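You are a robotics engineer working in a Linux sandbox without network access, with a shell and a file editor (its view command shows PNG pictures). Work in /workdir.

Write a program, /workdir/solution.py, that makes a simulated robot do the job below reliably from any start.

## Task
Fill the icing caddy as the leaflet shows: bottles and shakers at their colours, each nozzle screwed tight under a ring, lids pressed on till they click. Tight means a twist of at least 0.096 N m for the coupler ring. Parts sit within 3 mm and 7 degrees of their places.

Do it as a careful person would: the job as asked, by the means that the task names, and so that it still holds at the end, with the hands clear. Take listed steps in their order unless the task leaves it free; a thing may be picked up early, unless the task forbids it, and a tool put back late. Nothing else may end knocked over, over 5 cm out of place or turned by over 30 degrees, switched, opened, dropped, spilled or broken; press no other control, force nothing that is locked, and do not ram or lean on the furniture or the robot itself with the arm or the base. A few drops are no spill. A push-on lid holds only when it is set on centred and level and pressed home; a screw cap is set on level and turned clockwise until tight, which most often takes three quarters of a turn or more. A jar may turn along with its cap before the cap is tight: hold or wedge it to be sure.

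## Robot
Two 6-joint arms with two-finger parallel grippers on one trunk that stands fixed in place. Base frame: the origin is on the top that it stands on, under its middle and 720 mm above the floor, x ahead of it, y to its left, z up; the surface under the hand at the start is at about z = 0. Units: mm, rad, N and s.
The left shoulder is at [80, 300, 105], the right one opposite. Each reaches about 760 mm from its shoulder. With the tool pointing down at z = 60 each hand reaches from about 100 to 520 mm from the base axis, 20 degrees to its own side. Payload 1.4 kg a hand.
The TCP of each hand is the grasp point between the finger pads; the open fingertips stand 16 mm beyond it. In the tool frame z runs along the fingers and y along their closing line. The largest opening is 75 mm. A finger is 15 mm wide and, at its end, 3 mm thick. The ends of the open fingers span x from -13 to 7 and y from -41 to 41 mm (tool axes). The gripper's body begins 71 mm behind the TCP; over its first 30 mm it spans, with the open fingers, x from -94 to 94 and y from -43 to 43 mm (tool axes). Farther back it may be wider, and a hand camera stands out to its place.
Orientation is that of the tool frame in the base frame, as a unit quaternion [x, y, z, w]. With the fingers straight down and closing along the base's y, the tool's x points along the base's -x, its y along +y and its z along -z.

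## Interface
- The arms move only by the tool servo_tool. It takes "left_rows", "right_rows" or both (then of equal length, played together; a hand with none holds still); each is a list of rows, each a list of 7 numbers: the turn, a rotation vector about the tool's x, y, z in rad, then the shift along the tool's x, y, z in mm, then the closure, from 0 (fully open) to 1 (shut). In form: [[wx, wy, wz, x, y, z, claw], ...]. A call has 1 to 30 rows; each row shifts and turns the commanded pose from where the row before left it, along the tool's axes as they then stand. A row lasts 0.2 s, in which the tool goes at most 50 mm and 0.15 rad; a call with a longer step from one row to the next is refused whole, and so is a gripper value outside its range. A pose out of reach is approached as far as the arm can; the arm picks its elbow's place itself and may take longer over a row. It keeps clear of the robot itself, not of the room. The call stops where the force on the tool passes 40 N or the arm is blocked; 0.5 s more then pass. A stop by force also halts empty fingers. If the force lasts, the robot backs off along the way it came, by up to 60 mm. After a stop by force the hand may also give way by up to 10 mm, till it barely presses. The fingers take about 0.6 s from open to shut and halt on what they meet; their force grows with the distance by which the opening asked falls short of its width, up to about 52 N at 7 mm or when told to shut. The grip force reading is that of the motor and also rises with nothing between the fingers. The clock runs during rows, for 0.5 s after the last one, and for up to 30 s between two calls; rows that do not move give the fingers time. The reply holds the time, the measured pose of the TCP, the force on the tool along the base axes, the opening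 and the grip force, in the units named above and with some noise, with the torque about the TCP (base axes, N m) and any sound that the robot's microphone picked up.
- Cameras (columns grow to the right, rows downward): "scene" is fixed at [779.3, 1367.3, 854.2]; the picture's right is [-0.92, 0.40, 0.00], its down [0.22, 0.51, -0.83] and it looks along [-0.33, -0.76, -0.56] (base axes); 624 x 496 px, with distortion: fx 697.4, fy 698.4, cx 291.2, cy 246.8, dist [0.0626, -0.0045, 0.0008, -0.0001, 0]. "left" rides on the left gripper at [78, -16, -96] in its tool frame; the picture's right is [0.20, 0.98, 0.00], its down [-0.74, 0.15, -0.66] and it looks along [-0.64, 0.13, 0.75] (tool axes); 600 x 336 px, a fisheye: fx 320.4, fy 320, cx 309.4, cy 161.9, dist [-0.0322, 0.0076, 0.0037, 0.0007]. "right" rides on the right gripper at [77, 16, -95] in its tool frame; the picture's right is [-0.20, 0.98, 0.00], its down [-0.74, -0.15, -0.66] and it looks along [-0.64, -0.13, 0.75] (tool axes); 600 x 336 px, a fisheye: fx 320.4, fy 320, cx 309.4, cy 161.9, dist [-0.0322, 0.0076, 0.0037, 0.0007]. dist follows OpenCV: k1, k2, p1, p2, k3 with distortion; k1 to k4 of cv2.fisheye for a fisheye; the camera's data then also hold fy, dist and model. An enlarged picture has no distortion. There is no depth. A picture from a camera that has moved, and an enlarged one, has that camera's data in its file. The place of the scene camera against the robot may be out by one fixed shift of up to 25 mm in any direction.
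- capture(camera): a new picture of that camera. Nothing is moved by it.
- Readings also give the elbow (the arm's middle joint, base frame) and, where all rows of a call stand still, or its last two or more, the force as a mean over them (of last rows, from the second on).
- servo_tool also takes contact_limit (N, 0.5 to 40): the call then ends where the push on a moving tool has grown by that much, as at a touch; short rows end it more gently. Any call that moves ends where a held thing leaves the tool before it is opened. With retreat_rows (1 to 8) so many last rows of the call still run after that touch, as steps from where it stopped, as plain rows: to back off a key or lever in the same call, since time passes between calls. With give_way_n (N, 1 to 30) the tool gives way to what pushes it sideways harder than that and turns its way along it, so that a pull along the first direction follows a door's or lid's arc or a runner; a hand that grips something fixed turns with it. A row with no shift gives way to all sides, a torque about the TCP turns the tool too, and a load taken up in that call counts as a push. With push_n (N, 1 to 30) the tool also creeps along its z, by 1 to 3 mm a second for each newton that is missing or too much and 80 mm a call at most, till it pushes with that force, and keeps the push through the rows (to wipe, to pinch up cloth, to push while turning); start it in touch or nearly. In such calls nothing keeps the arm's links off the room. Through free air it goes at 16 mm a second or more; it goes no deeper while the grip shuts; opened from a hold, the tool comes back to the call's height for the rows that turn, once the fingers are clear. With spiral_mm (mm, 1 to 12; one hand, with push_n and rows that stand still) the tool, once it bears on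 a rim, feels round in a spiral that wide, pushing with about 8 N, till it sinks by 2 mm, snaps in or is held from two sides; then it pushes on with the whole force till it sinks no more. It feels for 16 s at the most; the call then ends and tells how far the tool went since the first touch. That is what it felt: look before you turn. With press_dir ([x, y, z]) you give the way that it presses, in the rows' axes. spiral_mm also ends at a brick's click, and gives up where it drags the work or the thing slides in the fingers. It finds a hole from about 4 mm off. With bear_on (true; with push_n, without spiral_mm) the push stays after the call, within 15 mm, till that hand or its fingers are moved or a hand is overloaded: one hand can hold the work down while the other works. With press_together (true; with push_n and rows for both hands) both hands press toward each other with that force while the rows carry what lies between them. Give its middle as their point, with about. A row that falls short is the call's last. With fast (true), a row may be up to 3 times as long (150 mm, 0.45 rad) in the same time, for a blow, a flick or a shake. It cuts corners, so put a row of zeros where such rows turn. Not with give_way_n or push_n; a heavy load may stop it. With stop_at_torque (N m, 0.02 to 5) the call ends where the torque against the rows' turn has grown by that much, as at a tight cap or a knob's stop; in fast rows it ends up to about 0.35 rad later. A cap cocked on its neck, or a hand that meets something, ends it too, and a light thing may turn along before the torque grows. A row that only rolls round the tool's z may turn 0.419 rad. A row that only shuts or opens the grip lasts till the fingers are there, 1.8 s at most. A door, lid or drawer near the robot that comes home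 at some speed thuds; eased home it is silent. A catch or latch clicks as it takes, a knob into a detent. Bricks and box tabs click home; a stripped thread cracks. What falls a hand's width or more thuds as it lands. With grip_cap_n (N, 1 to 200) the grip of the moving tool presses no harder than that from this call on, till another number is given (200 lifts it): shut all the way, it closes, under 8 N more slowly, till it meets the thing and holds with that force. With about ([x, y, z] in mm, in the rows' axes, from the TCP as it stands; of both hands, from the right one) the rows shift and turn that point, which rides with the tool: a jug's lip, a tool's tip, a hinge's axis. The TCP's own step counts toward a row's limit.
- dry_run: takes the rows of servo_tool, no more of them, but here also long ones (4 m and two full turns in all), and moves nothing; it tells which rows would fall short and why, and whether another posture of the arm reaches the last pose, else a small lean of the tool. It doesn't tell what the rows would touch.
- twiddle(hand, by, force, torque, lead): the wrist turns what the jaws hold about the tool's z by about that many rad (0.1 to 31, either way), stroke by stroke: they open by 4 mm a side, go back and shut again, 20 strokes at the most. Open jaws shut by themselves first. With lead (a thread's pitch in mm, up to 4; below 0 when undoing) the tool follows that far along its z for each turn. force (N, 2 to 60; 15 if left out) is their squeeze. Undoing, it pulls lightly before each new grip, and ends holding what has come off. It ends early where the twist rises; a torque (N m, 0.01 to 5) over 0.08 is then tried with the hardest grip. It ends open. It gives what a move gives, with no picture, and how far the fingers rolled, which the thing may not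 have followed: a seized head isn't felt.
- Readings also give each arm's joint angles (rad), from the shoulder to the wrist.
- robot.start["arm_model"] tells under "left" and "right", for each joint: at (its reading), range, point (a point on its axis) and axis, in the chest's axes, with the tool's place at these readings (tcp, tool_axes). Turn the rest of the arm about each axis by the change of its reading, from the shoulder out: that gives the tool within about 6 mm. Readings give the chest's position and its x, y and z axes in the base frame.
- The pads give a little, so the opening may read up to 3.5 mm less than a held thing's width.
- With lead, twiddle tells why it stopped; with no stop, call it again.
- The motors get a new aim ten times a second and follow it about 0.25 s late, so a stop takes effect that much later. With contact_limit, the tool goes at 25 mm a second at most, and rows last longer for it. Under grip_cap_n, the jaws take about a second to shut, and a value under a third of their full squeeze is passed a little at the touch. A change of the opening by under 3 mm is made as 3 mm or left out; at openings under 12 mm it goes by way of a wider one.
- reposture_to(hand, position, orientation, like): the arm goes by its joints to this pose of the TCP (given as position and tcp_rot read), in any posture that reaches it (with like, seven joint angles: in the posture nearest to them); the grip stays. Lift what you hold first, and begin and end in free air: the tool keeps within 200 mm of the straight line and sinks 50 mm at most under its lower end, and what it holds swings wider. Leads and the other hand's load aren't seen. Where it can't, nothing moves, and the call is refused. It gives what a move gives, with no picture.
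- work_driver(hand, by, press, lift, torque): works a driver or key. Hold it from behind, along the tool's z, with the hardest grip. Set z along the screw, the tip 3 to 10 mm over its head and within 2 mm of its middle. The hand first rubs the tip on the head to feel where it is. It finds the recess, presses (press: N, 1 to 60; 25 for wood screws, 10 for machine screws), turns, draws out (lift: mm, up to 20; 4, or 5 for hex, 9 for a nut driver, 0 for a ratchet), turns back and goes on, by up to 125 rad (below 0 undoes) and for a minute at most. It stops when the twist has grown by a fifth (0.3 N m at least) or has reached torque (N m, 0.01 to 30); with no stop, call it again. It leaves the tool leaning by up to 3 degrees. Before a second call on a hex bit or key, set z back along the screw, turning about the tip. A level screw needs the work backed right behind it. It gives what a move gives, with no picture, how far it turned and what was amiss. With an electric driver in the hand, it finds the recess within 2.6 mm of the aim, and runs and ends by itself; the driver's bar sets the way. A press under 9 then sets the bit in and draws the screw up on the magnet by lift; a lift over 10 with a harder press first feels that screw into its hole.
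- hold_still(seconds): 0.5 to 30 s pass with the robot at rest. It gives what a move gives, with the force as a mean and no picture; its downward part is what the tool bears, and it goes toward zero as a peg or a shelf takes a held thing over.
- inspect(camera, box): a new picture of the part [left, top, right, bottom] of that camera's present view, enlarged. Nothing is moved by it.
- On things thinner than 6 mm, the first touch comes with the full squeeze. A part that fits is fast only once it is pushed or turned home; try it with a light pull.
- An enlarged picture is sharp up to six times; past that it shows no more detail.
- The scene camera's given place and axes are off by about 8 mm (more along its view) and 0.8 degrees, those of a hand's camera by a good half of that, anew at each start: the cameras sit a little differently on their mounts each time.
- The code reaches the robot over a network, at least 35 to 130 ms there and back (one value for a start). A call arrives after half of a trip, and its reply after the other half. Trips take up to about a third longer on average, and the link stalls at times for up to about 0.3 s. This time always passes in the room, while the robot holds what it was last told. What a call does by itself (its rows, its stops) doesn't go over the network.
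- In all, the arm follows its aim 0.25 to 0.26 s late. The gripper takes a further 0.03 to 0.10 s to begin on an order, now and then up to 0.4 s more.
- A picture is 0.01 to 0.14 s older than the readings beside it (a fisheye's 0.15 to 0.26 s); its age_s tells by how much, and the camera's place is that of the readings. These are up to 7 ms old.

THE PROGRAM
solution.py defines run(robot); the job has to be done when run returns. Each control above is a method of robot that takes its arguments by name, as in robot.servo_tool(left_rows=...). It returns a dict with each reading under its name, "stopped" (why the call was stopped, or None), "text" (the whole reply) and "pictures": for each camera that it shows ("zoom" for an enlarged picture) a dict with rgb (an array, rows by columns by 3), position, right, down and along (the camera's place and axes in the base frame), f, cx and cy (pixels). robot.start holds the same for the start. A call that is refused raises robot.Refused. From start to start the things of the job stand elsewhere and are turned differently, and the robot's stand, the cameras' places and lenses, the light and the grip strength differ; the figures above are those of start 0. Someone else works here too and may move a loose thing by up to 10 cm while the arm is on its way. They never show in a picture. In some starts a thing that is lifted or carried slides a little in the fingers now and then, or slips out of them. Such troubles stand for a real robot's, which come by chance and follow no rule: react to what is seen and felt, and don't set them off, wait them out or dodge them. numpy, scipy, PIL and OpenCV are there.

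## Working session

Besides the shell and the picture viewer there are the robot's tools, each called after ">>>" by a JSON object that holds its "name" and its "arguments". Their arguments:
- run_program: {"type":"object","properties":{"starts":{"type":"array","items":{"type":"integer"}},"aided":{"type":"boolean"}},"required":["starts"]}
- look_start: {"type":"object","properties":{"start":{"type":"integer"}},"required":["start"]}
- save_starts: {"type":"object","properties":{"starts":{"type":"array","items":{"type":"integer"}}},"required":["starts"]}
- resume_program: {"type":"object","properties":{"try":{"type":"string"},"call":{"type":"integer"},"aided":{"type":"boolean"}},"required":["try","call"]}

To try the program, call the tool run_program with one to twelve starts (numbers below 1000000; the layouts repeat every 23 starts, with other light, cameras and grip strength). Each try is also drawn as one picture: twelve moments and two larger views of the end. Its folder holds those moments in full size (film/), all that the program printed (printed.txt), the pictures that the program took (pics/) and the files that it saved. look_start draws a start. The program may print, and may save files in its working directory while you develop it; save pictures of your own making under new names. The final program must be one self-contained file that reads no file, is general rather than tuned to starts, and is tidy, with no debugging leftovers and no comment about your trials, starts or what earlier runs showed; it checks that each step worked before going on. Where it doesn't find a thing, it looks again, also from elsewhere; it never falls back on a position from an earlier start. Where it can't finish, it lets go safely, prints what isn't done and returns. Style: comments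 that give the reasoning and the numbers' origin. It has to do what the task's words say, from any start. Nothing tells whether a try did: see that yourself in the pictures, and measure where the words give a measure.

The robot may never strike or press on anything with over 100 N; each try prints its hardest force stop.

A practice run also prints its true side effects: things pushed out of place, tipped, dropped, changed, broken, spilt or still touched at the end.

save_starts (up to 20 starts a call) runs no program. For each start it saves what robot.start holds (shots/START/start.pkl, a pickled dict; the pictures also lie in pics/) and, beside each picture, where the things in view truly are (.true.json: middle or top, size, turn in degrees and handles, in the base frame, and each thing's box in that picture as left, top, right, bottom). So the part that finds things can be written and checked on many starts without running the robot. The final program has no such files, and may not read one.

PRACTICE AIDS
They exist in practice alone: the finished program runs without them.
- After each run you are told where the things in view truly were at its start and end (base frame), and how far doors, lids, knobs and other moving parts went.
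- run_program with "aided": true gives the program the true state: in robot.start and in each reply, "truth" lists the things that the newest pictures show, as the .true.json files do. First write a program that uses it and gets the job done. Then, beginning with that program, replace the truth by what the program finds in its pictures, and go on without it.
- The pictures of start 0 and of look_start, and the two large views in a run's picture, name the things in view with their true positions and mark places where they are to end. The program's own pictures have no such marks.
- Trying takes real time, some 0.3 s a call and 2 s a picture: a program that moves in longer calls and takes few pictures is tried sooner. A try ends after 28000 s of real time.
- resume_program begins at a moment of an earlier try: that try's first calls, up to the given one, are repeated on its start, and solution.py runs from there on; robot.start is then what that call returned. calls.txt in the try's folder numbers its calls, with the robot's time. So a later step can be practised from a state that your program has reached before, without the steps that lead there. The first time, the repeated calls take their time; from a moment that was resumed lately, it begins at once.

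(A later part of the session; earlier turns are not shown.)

View /workdir/v/a.png

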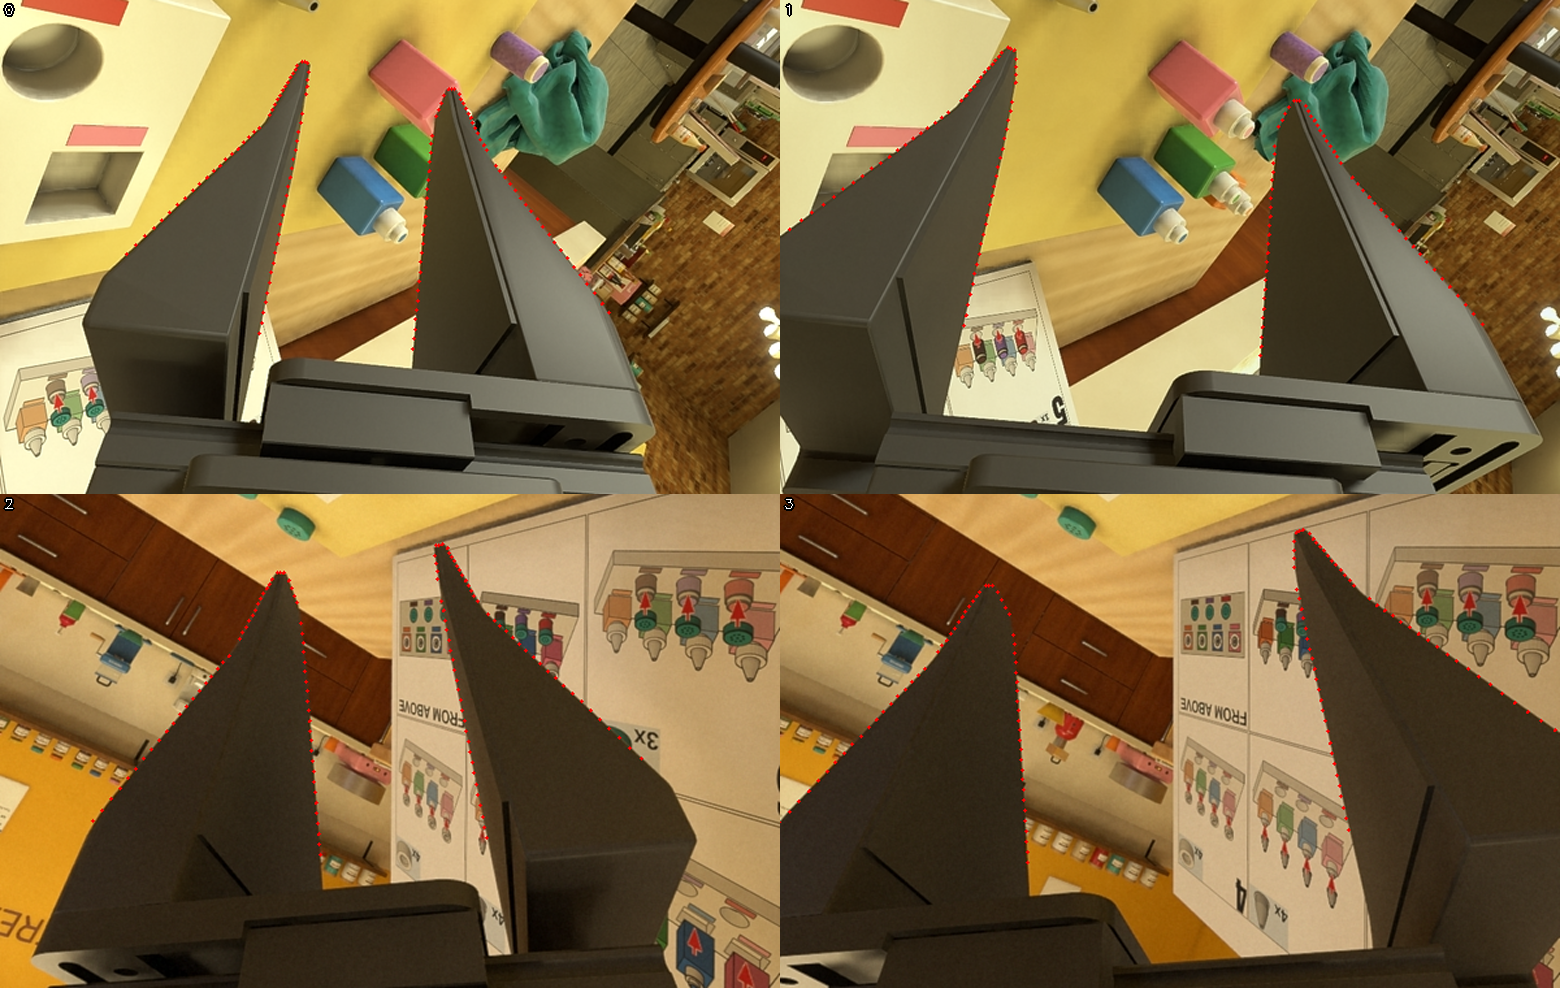

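```bash
cd /workdir; ls; ls src exp tools runs
```

```text
exp
pics
runs
shots
solution.py
src
start0
tools
v
exp:
a1.pkl
a1.py
a2.pkl
a2.py
a3.pkl
a3.py
a4.py
base.py
e1.py
e2.py
f1.py
shapes0.py
vis0.py

runs:
003_start2
004_start3
005_start3
006_start20
007_start2
007_start3
007_start8
008_start2
008_start3

src:
a_geometry.py
c_vision.py

tools:
lg.py
mont.py
```

```bash
cd /workdir; cat src/a_geometry.py src/c_vision.py
```

```text
import itertools

import cv2
import numpy as np
from scipy.optimize import linear_sum_assignment
from scipy.spatial.transform import Rotation

# ---------------------------------------------------------------------------------------------
# Geometry. A pose is a 4 x 4 matrix; lengths are in mm and angles in rad. A "step" is a small
# change of a pose: a rotation vector about the pose's own origin, then a shift (parent's axes).
# ---------------------------------------------------------------------------------------------
DEG = np.pi / 180
UP = np.array([0.0, 0.0, 1.0])


def norm(v):
    return np.linalg.norm(v, axis=-1)


def unit(v):
    v = np.asarray(v, float)
    return v / np.maximum(norm(v), 1e-12)[..., None]


def wrap(angle, period=2 * np.pi):
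    return (angle + period / 2) % period - period / 2


def bearing(v):
    return np.arctan2(v[1], v[0])


def heading(angle):
    return np.array([np.cos(angle), np.sin(angle), 0.0])


def rotation(vector):
    return cv2.Rodrigues(np.asarray(vector, float))[0]


def about(axis, angle):
    """Rotation about coordinate axis 0, 1 or 2; the angle may be an array."""
    c, s = np.cos(angle), np.sin(angle)
    i, j = (axis + 1) % 3, (axis + 2) % 3
    R = np.zeros(np.shape(angle) + (3, 3))
    R[..., axis, axis] = 1
    R[..., i, i], R[..., i, j], R[..., j, i], R[..., j, j] = c, -s, s, c
    return R


def turn_onto(a, b):
    """The least rotation that takes the unit vector a onto b."""
    axis = np.cross(a, b)
    if norm(axis) < 1e-9:
        axis = np.cross(a, [0.6, 0.8, 0.0] if abs(a[2]) > 0.5 else UP)
    return rotation(unit(axis) * np.arctan2(norm(np.cross(a, b)), a @ b))


def pose(R=np.eye(3), p=(0.0, 0.0, 0.0)):
    R, p = np.asarray(R), np.asarray(p)
    T = np.zeros(np.broadcast_shapes(R.shape[:-2], p.shape[:-1]) + (4, 4))
    T[..., :3, :3], T[..., :3, 3], T[..., 3, 3] = R, p, 1
    return T


def inverse(T):
    return pose(T[:3, :3].T, -T[:3, :3].T @ T[:3, 3])


def apply(T, points):
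    return np.asarray(points, float) @ T[:3, :3].T + T[:3, 3]


def shifted(T, shift):
    T = T.copy()
    T[..., :3, 3] += shift
    return T


def stepped(T, step):
    return pose(rotation(step[:3]) @ T[:3, :3], T[:3, 3] + step[3:])


def step_between(A, B):
    turn = Rotation.from_matrix(B[:3, :3] @ A[:3, :3].T).as_rotvec()
    return np.r_[turn, B[:3, 3] - A[:3, 3]]


def lean(T):
    """Angle between a pose's z axis and the vertical."""
    return np.arccos(np.clip(T[2, 2], -1, 1))


def spread(tilt=0.0, spin=0.0, across=0.0, height=0.0):
    """Covariance of a step from its standard deviations, in degrees and mm."""
    return np.diag(np.square([tilt * DEG, tilt * DEG, spin * DEG, across, across, height]))


def in_axes(covariance, R):
    """A step's covariance after its axes have been turned by R."""
    B = np.kron(np.eye(2), R)
    return B @ covariance @ B.T


def box_distance(points, half):
    d = np.abs(points) - half
    return norm(np.maximum(d, 0)) + np.minimum(d.max(-1), 0)


def segment_distance(points, a, b):
    t = np.clip((points - a) @ (b - a) / ((b - a) @ (b - a)), 0, 1)
    return norm(points - a - t[..., None] * (b - a))


def polygon_distance(points, corners):
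    """Signed distance of plane points from a polygon, negative inside."""
    distance = np.full(points.shape[:-1], np.inf)
    inside = np.zeros(points.shape[:-1], bool)
    x, y = points[..., 0], points[..., 1]
    for a, b in zip(corners, np.roll(corners, -1, 0)):
        distance = np.minimum(distance, segment_distance(points, a, b))
        if a[1] != b[1]:
            crossing = a[0] + (y - a[1]) * (b[0] - a[0]) / (b[1] - a[1])
            inside ^= ((a[1] > y) != (b[1] > y)) & (x < crossing)
    return np.where(inside, -distance, distance)


# ---------------------------------------------------------------------------------------------
# Pictures, and the fit of a shape's edges to a picture
# ---------------------------------------------------------------------------------------------
def camera_pose(picture):
    """The pose that a picture's data give; the axes are rounded there, so they are squared up."""
    U, _, Vt = np.linalg.svd(np.c_[picture["right"], picture["down"], picture["along"]])
    return pose(U @ Vt, picture["position"])


class View:
    """A picture with its lens. Points are in the camera's frame."""

    def __init__(self, picture, scale=1.0):
        self.given = camera_pose(picture)
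        self.model, self.dist = picture.get("model"), picture.get("dist")
        self.rgb = picture["rgb"].astype(np.float32)
        self.f = np.array([picture["f"], picture.get("fy", picture["f"])], float)
        self.centre = np.array([picture["cx"], picture["cy"]], float)
        self.size = np.array(self.rgb.shape[1::-1])
        if scale < 0.95:
            size = np.round(self.size * scale).astype(int)
            self.rgb = cv2.resize(self.rgb, tuple(size), interpolation=cv2.INTER_AREA)
            self.f = self.f * size / self.size
            self.centre = (self.centre + 0.5) * size / self.size - 0.5
            self.size = size
        # Logarithmic brightness makes an edge in the shade count like one in the light.
        self.image = cv2.GaussianBlur(100 * np.log(self.rgb + 40), (0, 0), 0.8)
        self.maps = {}

    def pixel(self, points):
        x, y, z = np.moveaxis(points, -1, 0)
        k = self.dist
        if self.model == "fisheye":
            r = np.maximum(np.hypot(x, y), 1e-9)
            angle = np.arctan2(r, z)
            a = np.minimum(angle, 1.3) ** 2
            gain = angle / r * (1 + a * (k[0] + a * (k[1] + a * (k[2] + a * k[3]))))
        else:
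            gain = 1 / np.maximum(z, 1e-3)
            if self.model:  # the tangential terms come to less than half a pixel
                a = np.minimum((x * x + y * y) * gain * gain, 2)
                gain = gain * (1 + a * (k[0] + a * (k[1] + a * k[4])))
        return np.stack([x * gain, y * gain], -1) * self.f + self.centre

    def ray(self, pixels):
        """Directions through pixels of an enlarged picture, which has no distortion."""
        xy = (np.asarray(pixels, float) - self.centre) / self.f
        return unit(np.concatenate([xy, np.ones_like(xy[..., :1])], -1))

    def holds(self, pixels, border=3):
        return ((pixels > border) & (pixels < self.size - 1 - border)).all(-1)

    def sample(self, layer, pixels):
        grid = pixels.astype(np.float32).reshape(-1, pixels.shape[-2], 2)
        values = cv2.remap(layer, grid, None, cv2.INTER_LINEAR, borderMode=cv2.BORDER_REPLICATE)
        return values.reshape(pixels.shape[:-1] + layer.shape[2:])

    def edge_maps(self, slack):
        """For 8 directions, how surely (0 to 1) such an edge lies within slack pixels."""
        if not self.maps:
            gx, gy = cv2.Sobel(self.image, -1, 1, 0) / 8, cv2.Sobel(self.image, -1, 0, 1) / 8
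            xx, xy, yy = (gx * gx).sum(2), (gx * gy).sum(2), (gy * gy).sum(2)
            power = xx + yy + 1e-6
            # Most of a picture is plain, so a low quantile of the gradient measures the grain.
            self.faint = max(1.2, 3 * np.sqrt(np.quantile(power[::3, ::3], 0.35)))
            sure = power / (power + self.faint ** 2)
            along = [((xx - yy) * np.cos(a) + 2 * xy * np.sin(a)) / power
                     for a in np.arange(8) * np.pi / 4]
            self.maps[0] = np.float32([np.clip(c, 0, 1) ** 3 * sure for c in along])
        if slack not in self.maps:
            disc = cv2.getStructuringElement(cv2.MORPH_ELLIPSE, (2 * slack + 1,) * 2)
            self.maps[slack] = np.stack([
                cv2.GaussianBlur(cv2.dilate(m * m, disc), (0, 0), 0.5 * slack)
                for m in self.maps[0]])
        return self.maps[slack]

    def support(self, pixels, normals, slack):
        """The edge maps' values at pixels, each for the direction of its normal."""
        way = np.round(np.arctan2(normals[:, 1], normals[:, 0]) * 8 / np.pi).astype(int) % 8
        at = np.clip(np.round(pixels).astype(int), 0, self.size - 1)
        return self.edge_maps(slack)[way, at[..., 1], at[..., 0]]

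    def seek(self, pixels, normals, reach):
        """Offset along each normal of the likeliest edge within reach, and its weight."""
        self.edge_maps(0)
        offsets = np.arange(-reach - 1, reach + 1.01, 0.5)
        line = pixels[:, None] + offsets[:, None] * normals[:, None]
        along = (normals[:, ::-1] * [1, -1])[:, None]
        profile = sum(self.sample(self.image, line + d * along) for d in (-2, 0, 2)) / 3
        slope, offsets = norm(profile[:, 2:] - profile[:, :-2]), offsets[1:-1]
        before, here, after = slope[:, :-2], slope[:, 1:-1], slope[:, 2:]
        merit = ((here >= before) & (here > after)) * np.sqrt(here) \
            * np.exp(-0.5 * (offsets[1:-1] / reach) ** 2)
        best = np.arange(len(pixels)), merit.argmax(1)
        a, b, c = before[best], here[best], after[best]
        offset = offsets[1:-1][best[1]] + 0.25 * (a - c) / np.minimum(a - 2 * b + c, -1e-6)
        found = merit[best] > 0
        return offset * found, found * b * b / (b * b + self.faint ** 2)


class Fit:
    """Fits a shape's pose in a camera's frame, given a guess and that guess's covariance.

    hidden(points) tells which points other things cover. Afterwards: pose, score (0 to 1, the
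    share of the outline in view that lies on edges), shown (the share that is in view), and the
    measurement in information form (information, pull) about the guess.
    """

    GRID = 3000  # the most poses that the coarse search tries

    def __init__(self, view, shape, guess, covariance, hidden=None, tries=4):
        self.view, self.shape, self.guess, self.hidden = view, shape, guess, hidden
        values, vectors = np.linalg.eigh(covariance)
        self.root = vectors * np.sqrt(np.maximum(values, 1e-14))
        self.pose, self.score, self.shown, self.merit = guess, 0.0, 0.0, -1.0
        for start, reach in self.search(tries):
            self.refine(start, reach)

    def outline(self, T):
        points, tangents = self.shape.outline(inverse(T)[:3, 3])
        total = len(points)
        points, tangents = apply(T, points), tangents @ T[:3, :3].T
        keep = self.view.holds(self.view.pixel(points))
        if self.hidden and keep.any():
            keep[keep] = ~self.hidden(points[keep])
        points, tangents = points[keep], tangents[keep]
        way = unit(self.view.pixel(points + 0.05 * tangents) - self.view.pixel(points))
        return points, way[:, ::-1] * [-1, 1], len(points) / max(total, 1)

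    def flow(self, T, points):
        """The points' pixels, and how these move with a step of the pose."""
        pixels = self.view.pixel(points)
        shift = np.stack([self.view.pixel(points + 0.01 * e) - pixels for e in np.eye(3)], -1) * 100
        return pixels, np.concatenate([np.cross((points - T[:3, 3])[:, None], shift), shift], -1)

    def search(self, tries):
        """The best distinct poses on a grid that covers three standard deviations."""
        points, normals, _ = self.outline(self.guess)
        if len(points) < 12:
            return []
        points, normals = (a[::1 + len(points) // 110] for a in (points, normals))
        pixels, flow = self.flow(self.guess, points)
        flow = flow @ self.root
        across = np.einsum("ni,nij->nj", normals, flow) / np.sqrt(len(points))
        _, sigmas, ways = np.linalg.svd(across, full_matrices=False)
        slack = 1
        while np.prod(2 * np.floor(3 * sigmas / (1.5 * slack) + 0.3) + 1) > self.GRID:
            slack += 1
        counts = np.floor(3 * sigmas / (1.5 * slack) + 0.3)
        cells = np.array(list(itertools.product(*(np.arange(-n, n + 1) for n in counts))))
        z = cells * (1.5 * slack / np.maximum(sigmas, 1e-6)) @ ways
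        cells, z = cells[norm(z) < 3.6], z[norm(z) < 3.6]
        moved = pixels + (z @ flow.reshape(-1, 6).T).reshape(len(z), -1, 2)
        merit = self.view.support(moved, normals, slack).mean(1) * (1 - 0.01 * norm(z) ** 2)
        starts = []
        while len(starts) < tries and merit.max() > 0:
            best = merit.argmax()
            starts.append((z[best], 2 * slack + 1))
            merit[norm(cells - cells[best]) < 2.1] = 0
        return starts

    def refine(self, z, reach):
        """Pull the outline onto the nearest edges, with a reach that shrinks to two pixels."""
        T = stepped(self.guess, self.root @ z)
        reaches = [reach * 0.7 ** k for k in range(12) if reach * 0.7 ** k > 2] + [2, 2]
        for reach in reaches:
            points, normals, shown = self.outline(T)
            if len(points) < 12:
                return
            pixels, flow = self.flow(T, points)
            offset, sure = self.view.seek(pixels, normals, reach)
            J = np.einsum("ni,nij->nj", normals, flow)
            change = np.zeros(6)
            for _ in range(3):
                miss = offset - J @ self.root @ change
                # Neighbouring points err alike: all count as at most 60 points good to a pixel.
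                weight = sure / (1 + (3 * miss / reach) ** 2) * min(1, 60 / len(points))
                H, g = J.T @ (J * weight[:, None]), J.T @ (weight * offset)
                change = np.linalg.solve(self.root.T @ H @ self.root + np.eye(6),
                                         self.root.T @ g - z)
            before, z = self.root @ z, z + change
            T = stepped(self.guess, self.root @ z)
        on_edge = self.view.support(pixels + offset[:, None] * normals, normals, 0)
        score = np.mean(on_edge * np.exp(-0.5 * (miss / 1.0) ** 2))
        merit = score * (1 - 0.006 * z @ z)
        if merit > self.merit:
            self.pose, self.score, self.shown, self.merit = T, score, shown, merit
            self.information, self.pull = H, g + H @ before
```

```bash
cd /workdir; cat exp/base.py exp/shapes0.py tools/lg.py; cat exp/f1.py
```

```text
import numpy as np, pickle, time, cv2
from scipy.spatial.transform import Rotation as Rot
np.set_printoptions(precision=2,suppress=True,linewidth=200)
def Rx(a): c,s=np.cos(a),np.sin(a); return np.array([[1,0,0],[0,c,-s],[0,s,c]])
def Ry(a): c,s=np.cos(a),np.sin(a); return np.array([[c,0,s],[0,1,0],[-s,0,c]])
def Rz(a): c,s=np.cos(a),np.sin(a); return np.array([[c,-s,0],[s,c,0],[0,0,1]])
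L1,L2,L3=264.03,252.22,74.02; TOOL=np.array([44.0,0,166.28])
def basep(side): return np.array([60.,300. if side=='left' else -300.,105.])
def fk(q,side):
    f=q[1]+q[2]+q[3]; g=q[1]+q[2]-0.24
    R=Rz(q[0])@Ry(f)@Rx(q[4])@Rz(q[5])
    r=20+L1*np.sin(q[1])+L2*np.sin(g)+L3*np.sin(f); h=L1*np.cos(q[1])+L2*np.cos(g)+L3*np.cos(f)
    return R,basep(side)+[r*np.cos(q[0]),r*np.sin(q[0]),h]+R@TOOL
def ik(R,p,side):
    w=p-R@TOOL-basep(side); a=np.arctan2(w[1],w[0]); M=Rz(-a)@R
    b=-np.arcsin(M[1,2]); f=np.arctan2(M[0,2],M[2,2])%(2*np.pi); c=np.arctan2(M[1,0],M[1,1])
    r=np.hypot(w[0],w[1])-20-L3*np.sin(f); h=w[2]-L3*np.cos(f)
    k=(r*r+h*h-L1*L1-L2*L2)/(2*L1*L2)
    if abs(k)>1: return None
    e=np.arccos(k); q2=np.arctan2(r,h)-np.arctan2(L2*np.sin(e),L1+L2*np.cos(e)); q3=e+0.24
    return np.array([a,q2,q3,f-q2-q3,b,c])
LO=np.array([-2.5,-1.53,.035,-1.535,-1.53,-2.059]);HI=np.array([2.5,2.059,3.054,1.535,1.53,2.059])
def ok(q,m=0.05): return q is not None and (q>LO+m).all() and (q<HI-m).all()
def canon(j,side):
    s=-1 if side=='left' else 1
    return np.array([s*j[0],j[1],j[3],j[4],s*(j[5]-np.pi/2),s*j[6]])
def tool(az,tilt=0,roll=0): return Rz(az)@Ry(np.pi-tilt)@Rz(roll)
LOG=[]
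class Arm:
    def __init__(s,robot,side):
        s.robot=robot;s.side=side;s.read(robot.start);s.cR,s.cp=s.R,s.p;s.claw=0.
    def read(s,r):
        s.r=r;s.p=np.array(r[s.side+'_position']);s.R=Rot.from_quat(r[s.side+'_tcp_rot']).as_matrix();s.q=ik(s.R,s.p,s.side)
    def send(s,poses,tag='',**kw):
        for i in range(0,len(poses),30):
            rows=[]
            for R,p in poses[i:i+30]:
                rows.append([*Rot.from_matrix(s.cR.T@R).as_rotvec(),*(s.cR.T@(p-s.cp)),s.claw]);s.cR,s.cp=R,p
            r=s.robot.servo_tool(**{s.side+'_rows':[[float(x) for x in w] for w in rows]},**kw);s.read(r)
            LOG.append(dict(kind='move',tag=tag,cR=s.cR,cp=s.cp,r={k:v for k,v in r.items() if k not in('pictures',)}))
            ex=[l for l in r['text'].split('\n') if not any(l.startswith(k) for k in ('time','left_','right_','chest','left joints','right joints'))]
            if ex: print(tag,ex)
        return r
    def goto(s,R,p,tag='',still=1,step=40,**kw):
        q0=ik(s.cR,s.cp,s.side);q1=ik(R,np.array(p,float),s.side)
        if not ok(q1): print('unreach',tag,q1);return None
        n=1
        while True:
            P=[fk(q0+(q1-q0)*k/n,s.side) for k in range(n+1)]
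            if all(np.linalg.norm(a[1]-b[1])<step and Rot.from_matrix(a[0].T@b[0]).magnitude()<.14 for a,b in zip(P,P[1:])):break
            n+=1
        return s.send(P[1:]+[P[-1]]*still,tag,**kw)
    def line(s,d,n=1,tag='',still=0,**kw):
        p0=s.cp;P=[(s.cR,p0+np.array(d,float)*k/n) for k in range(1,n+1)]
        return s.send(P+[P[-1]]*still,tag,**kw)
    def grip(s,c,n=2,tag='grip',**kw):
        s.claw=c;return s.send([(s.cR,s.cp)]*n,tag,**kw)
    def pic(s,tag='',box=None,cam=None):
        cam=cam or s.side
        r=s.robot.inspect(camera=cam,box=[int(x) for x in box]) if box is not None else s.robot.capture(camera=cam)
        p=list(r['pictures'].values())[0]
        LOG.append(dict(kind='pic',tag=tag,cam=cam,pic=p,box=box,r={k:v for k,v in s.r.items() if k!='pictures'},cR=s.cR,cp=s.cp));return p
def proj(cam,P):
    d=np.array(P)-cam['position']; z=d@cam['along']
    return np.array([cam['cx']+cam['f']*(d@cam['right'])/z,cam['cy']+cam['f']*(d@cam['down'])/z])
def back(cam,u,z):
    d=cam['along']+cam['right']*(u[0]-cam['cx'])/cam['f']+cam['down']*(u[1]-cam['cy'])/cam['f']
    return cam['position']+d*(z-cam['position'][2])/d[2]
def zoom(a,P,w,tag=''):
    u=proj(a.robot.start['pictures']['scene'],P)
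    return a.pic(tag,[max(0,u[0]-w),max(0,u[1]-w*.8),min(624,u[0]+w),min(496,u[1]+w*.8)],'scene')
def save(robot): pickle.dump(dict(log=LOG,start=robot.start),open('log.pkl','wb'))
def line(a, b, pitch):
    a, b = np.asarray(a, float), np.asarray(b, float)
    count = max(1, round(norm(b - a) / pitch))
    along = (np.arange(count)[:, None] + 0.5) / count
    return a + along * (b - a), np.tile(unit(b - a), (count, 1))
def circle(radius, centre, count):
    a = np.arange(count) * 2 * np.pi / count
    out = np.c_[np.cos(a), np.sin(a), 0 * a]
    return centre + radius * out, np.cross(UP, out)
def joined(edges):
    return tuple(np.vstack(part) for part in zip(*edges))
class Fing:
    def __init__(s,V,w): s.V,s.w=V,w
    def outline(s,eye):
        E=[];A,B,C,D,Ee,F=s.V
        for sg in(1,-1):
            m=lambda p:np.array([p[0],sg*(p[1]+s.w/2),p[2]])
            for a,b,n,t0,t1 in((A,B,12,.1,.9),(B,C,20,.05,.9),(D,Ee,24,.05,.85),(A,F,3,.2,.8),(F,D,4,.2,.8)):
                t=np.linspace(t0,t1,n)[:,None];E.append((m(a)+(m(b)-m(a))*t,np.tile(unit(m(b)-m(a)),(n,1))))
        return joined(E)
import pickle,cv2,numpy as np,sys
sys.path.insert(0,'/workdir/tools');sys.path.insert(0,'/workdir/exp')
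from mont import mont
def load(run): return pickle.load(open(f'/workdir/runs/{run}/log.pkl','rb'))
def pics(D,tag): return [e for e in D['log'] if e['kind']=='pic' and e['tag'].startswith(tag)]
def bgr(e): return np.ascontiguousarray(e['pic']['rgb'][...,::-1])
import sys;sys.path.insert(0,'tools')
from lg import *
for f in('src/a_geometry.py','src/c_vision.py','exp/shapes0.py'):exec(open(f).read())
from vis0 import draw
np.set_printoptions(precision=2,suppress=True,linewidth=200)
def mount(st,side):
    m=st['arm_model'][side];U,_,Vt=np.linalg.svd(np.array(m['tool_axes']).T)
    return inverse(pose(U@Vt,np.array(m['tcp'])+[0,0,105]))@camera_pose(st['pictures'][side])
G=[]
for s in range(40):
    st=pickle.load(open(f'shots/{s}/start.pkl','rb'))
    for side in('left','right'):G.append(dict(name=(s,side),M=mount(st,side),views=[(View(st['pictures'][side]),75.)]))
for run,side in(('008_start3','left'),('008_start2','right'),('007_start8','left')):
    D=load(run);g=[g for g in G if g['name']==(int(run.split('t')[-1]),side)][0]
    g['views']+=[(View(e['pic']),e['r'][side+'_opening']) for e in pics(D,'finger') if e['r'][side+'_opening']>30]
V=np.array([(5,2.5,16),(6,8.5,-12),(8,25,-53),(-5,0,16),(-49,2,-39),(5,0,16)],float);V0=V.copy()
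S=np.diag([.008**2]*3+[16.]*3)
for outer in range(7):
    A=np.diag(1/np.array([[3,1,.05],[3,3,3],[3,3,3],[3,.1,.05],[3,3,.3],[3,.1,.05]]).ravel()**2);b=A@(V0-V).ravel();sc=[];X=[]
    for g in G:
        T0=inverse(g['M'])
        if outer<4 or g['sc']<.4: f=Fit(g['views'][0][0],Fing(V,75),T0,S*(1.5 if outer<2 else 1));g['T']=f.pose;g['sc']=f.score
        T=g['T'];sc.append(g['sc'])
        for it in range(2):
          H=np.zeros((24,24));r=np.zeros(24)
          for v,w in g['views']:
            P,Tn=Fing(V,w).outline(0);Pc=apply(T,P);f.view=v;u,fl=f.flow(T,Pc);way=unit(v.pixel(Pc+.05*Tn@T[:3,:3].T)-u);n=way[:,::-1]*[-1,1]
            off,sure=v.seek(u,n,5 if outer<4 else 3);J=np.einsum('ni,nij->nj',n,fl)
            Js=np.stack([(((Fing(V+.01*e.reshape(6,3),w).outline(0)[0]-P)@T[:3,:3].T)*J[:,3:]).sum(1)*100 for e in np.eye(18)],1) if it else np.zeros((len(P),18))
            J=np.c_[J,Js];wt=sure/(1+(off/(2 if outer<4 else 1))**2)*v.holds(u);H+=J.T@(J*wt[:,None]);r+=J.T@(wt*off)
          x=step_between(T0,T);Si=np.linalg.inv(S);H[:6,:6]+=Si;r[:6]-=Si@x;Hi=np.linalg.inv(H[:6,:6])
          if not it:T=stepped(T,Hi@r[:6])
        g['T']=T;g['Hi'],g['B'],g['r']=Hi,H[:6,6:],r[:6]
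        if g['sc']>np.quantile([h.get('sc',0) for h in G],.2): A+=H[6:,6:]-H[6:,:6]@Hi@H[:6,6:];b+=r[6:]-H[6:,:6]@Hi@r[:6]
    dv=np.linalg.solve(A,b);V=V+dv.reshape(6,3)
    for g in G:g['T']=stepped(g['T'],g['Hi']@(g['r']-g['B']@dv));X.append(step_between(g['M'],inverse(g['T'])))
    X=np.array(X)*[57.3,57.3,57.3,1,1,1];print(np.quantile(sc,[.05,.25,.5,.9]),V.ravel())
for k in(0,1):print('mean',X[k::2].mean(0),'std',X[k::2].std(0),'given mean',np.mean([g['M'][:3,3] for g in G[k::2]],0),np.std([g['M'][:3,3] for g in G[k::2]],0),'true std',np.std([inverse(g['T'])[:3,3] for g in G[k::2]],0))
for g,x in zip(G,X):
    if len(g['views'])>1:print(g['name'],x)
print(X[:16],norm(X[:,3:]))
ims=[draw(v,v.pixel(apply(g['T'],Fing(V,w).outline(0)[0])),scale=1) for g in (G[6],G[5]) for v,w in g['views'][1:4:2]]
cv2.imwrite('v/a.png',mont([i[120:500] for i in ims],2,1.3))
```

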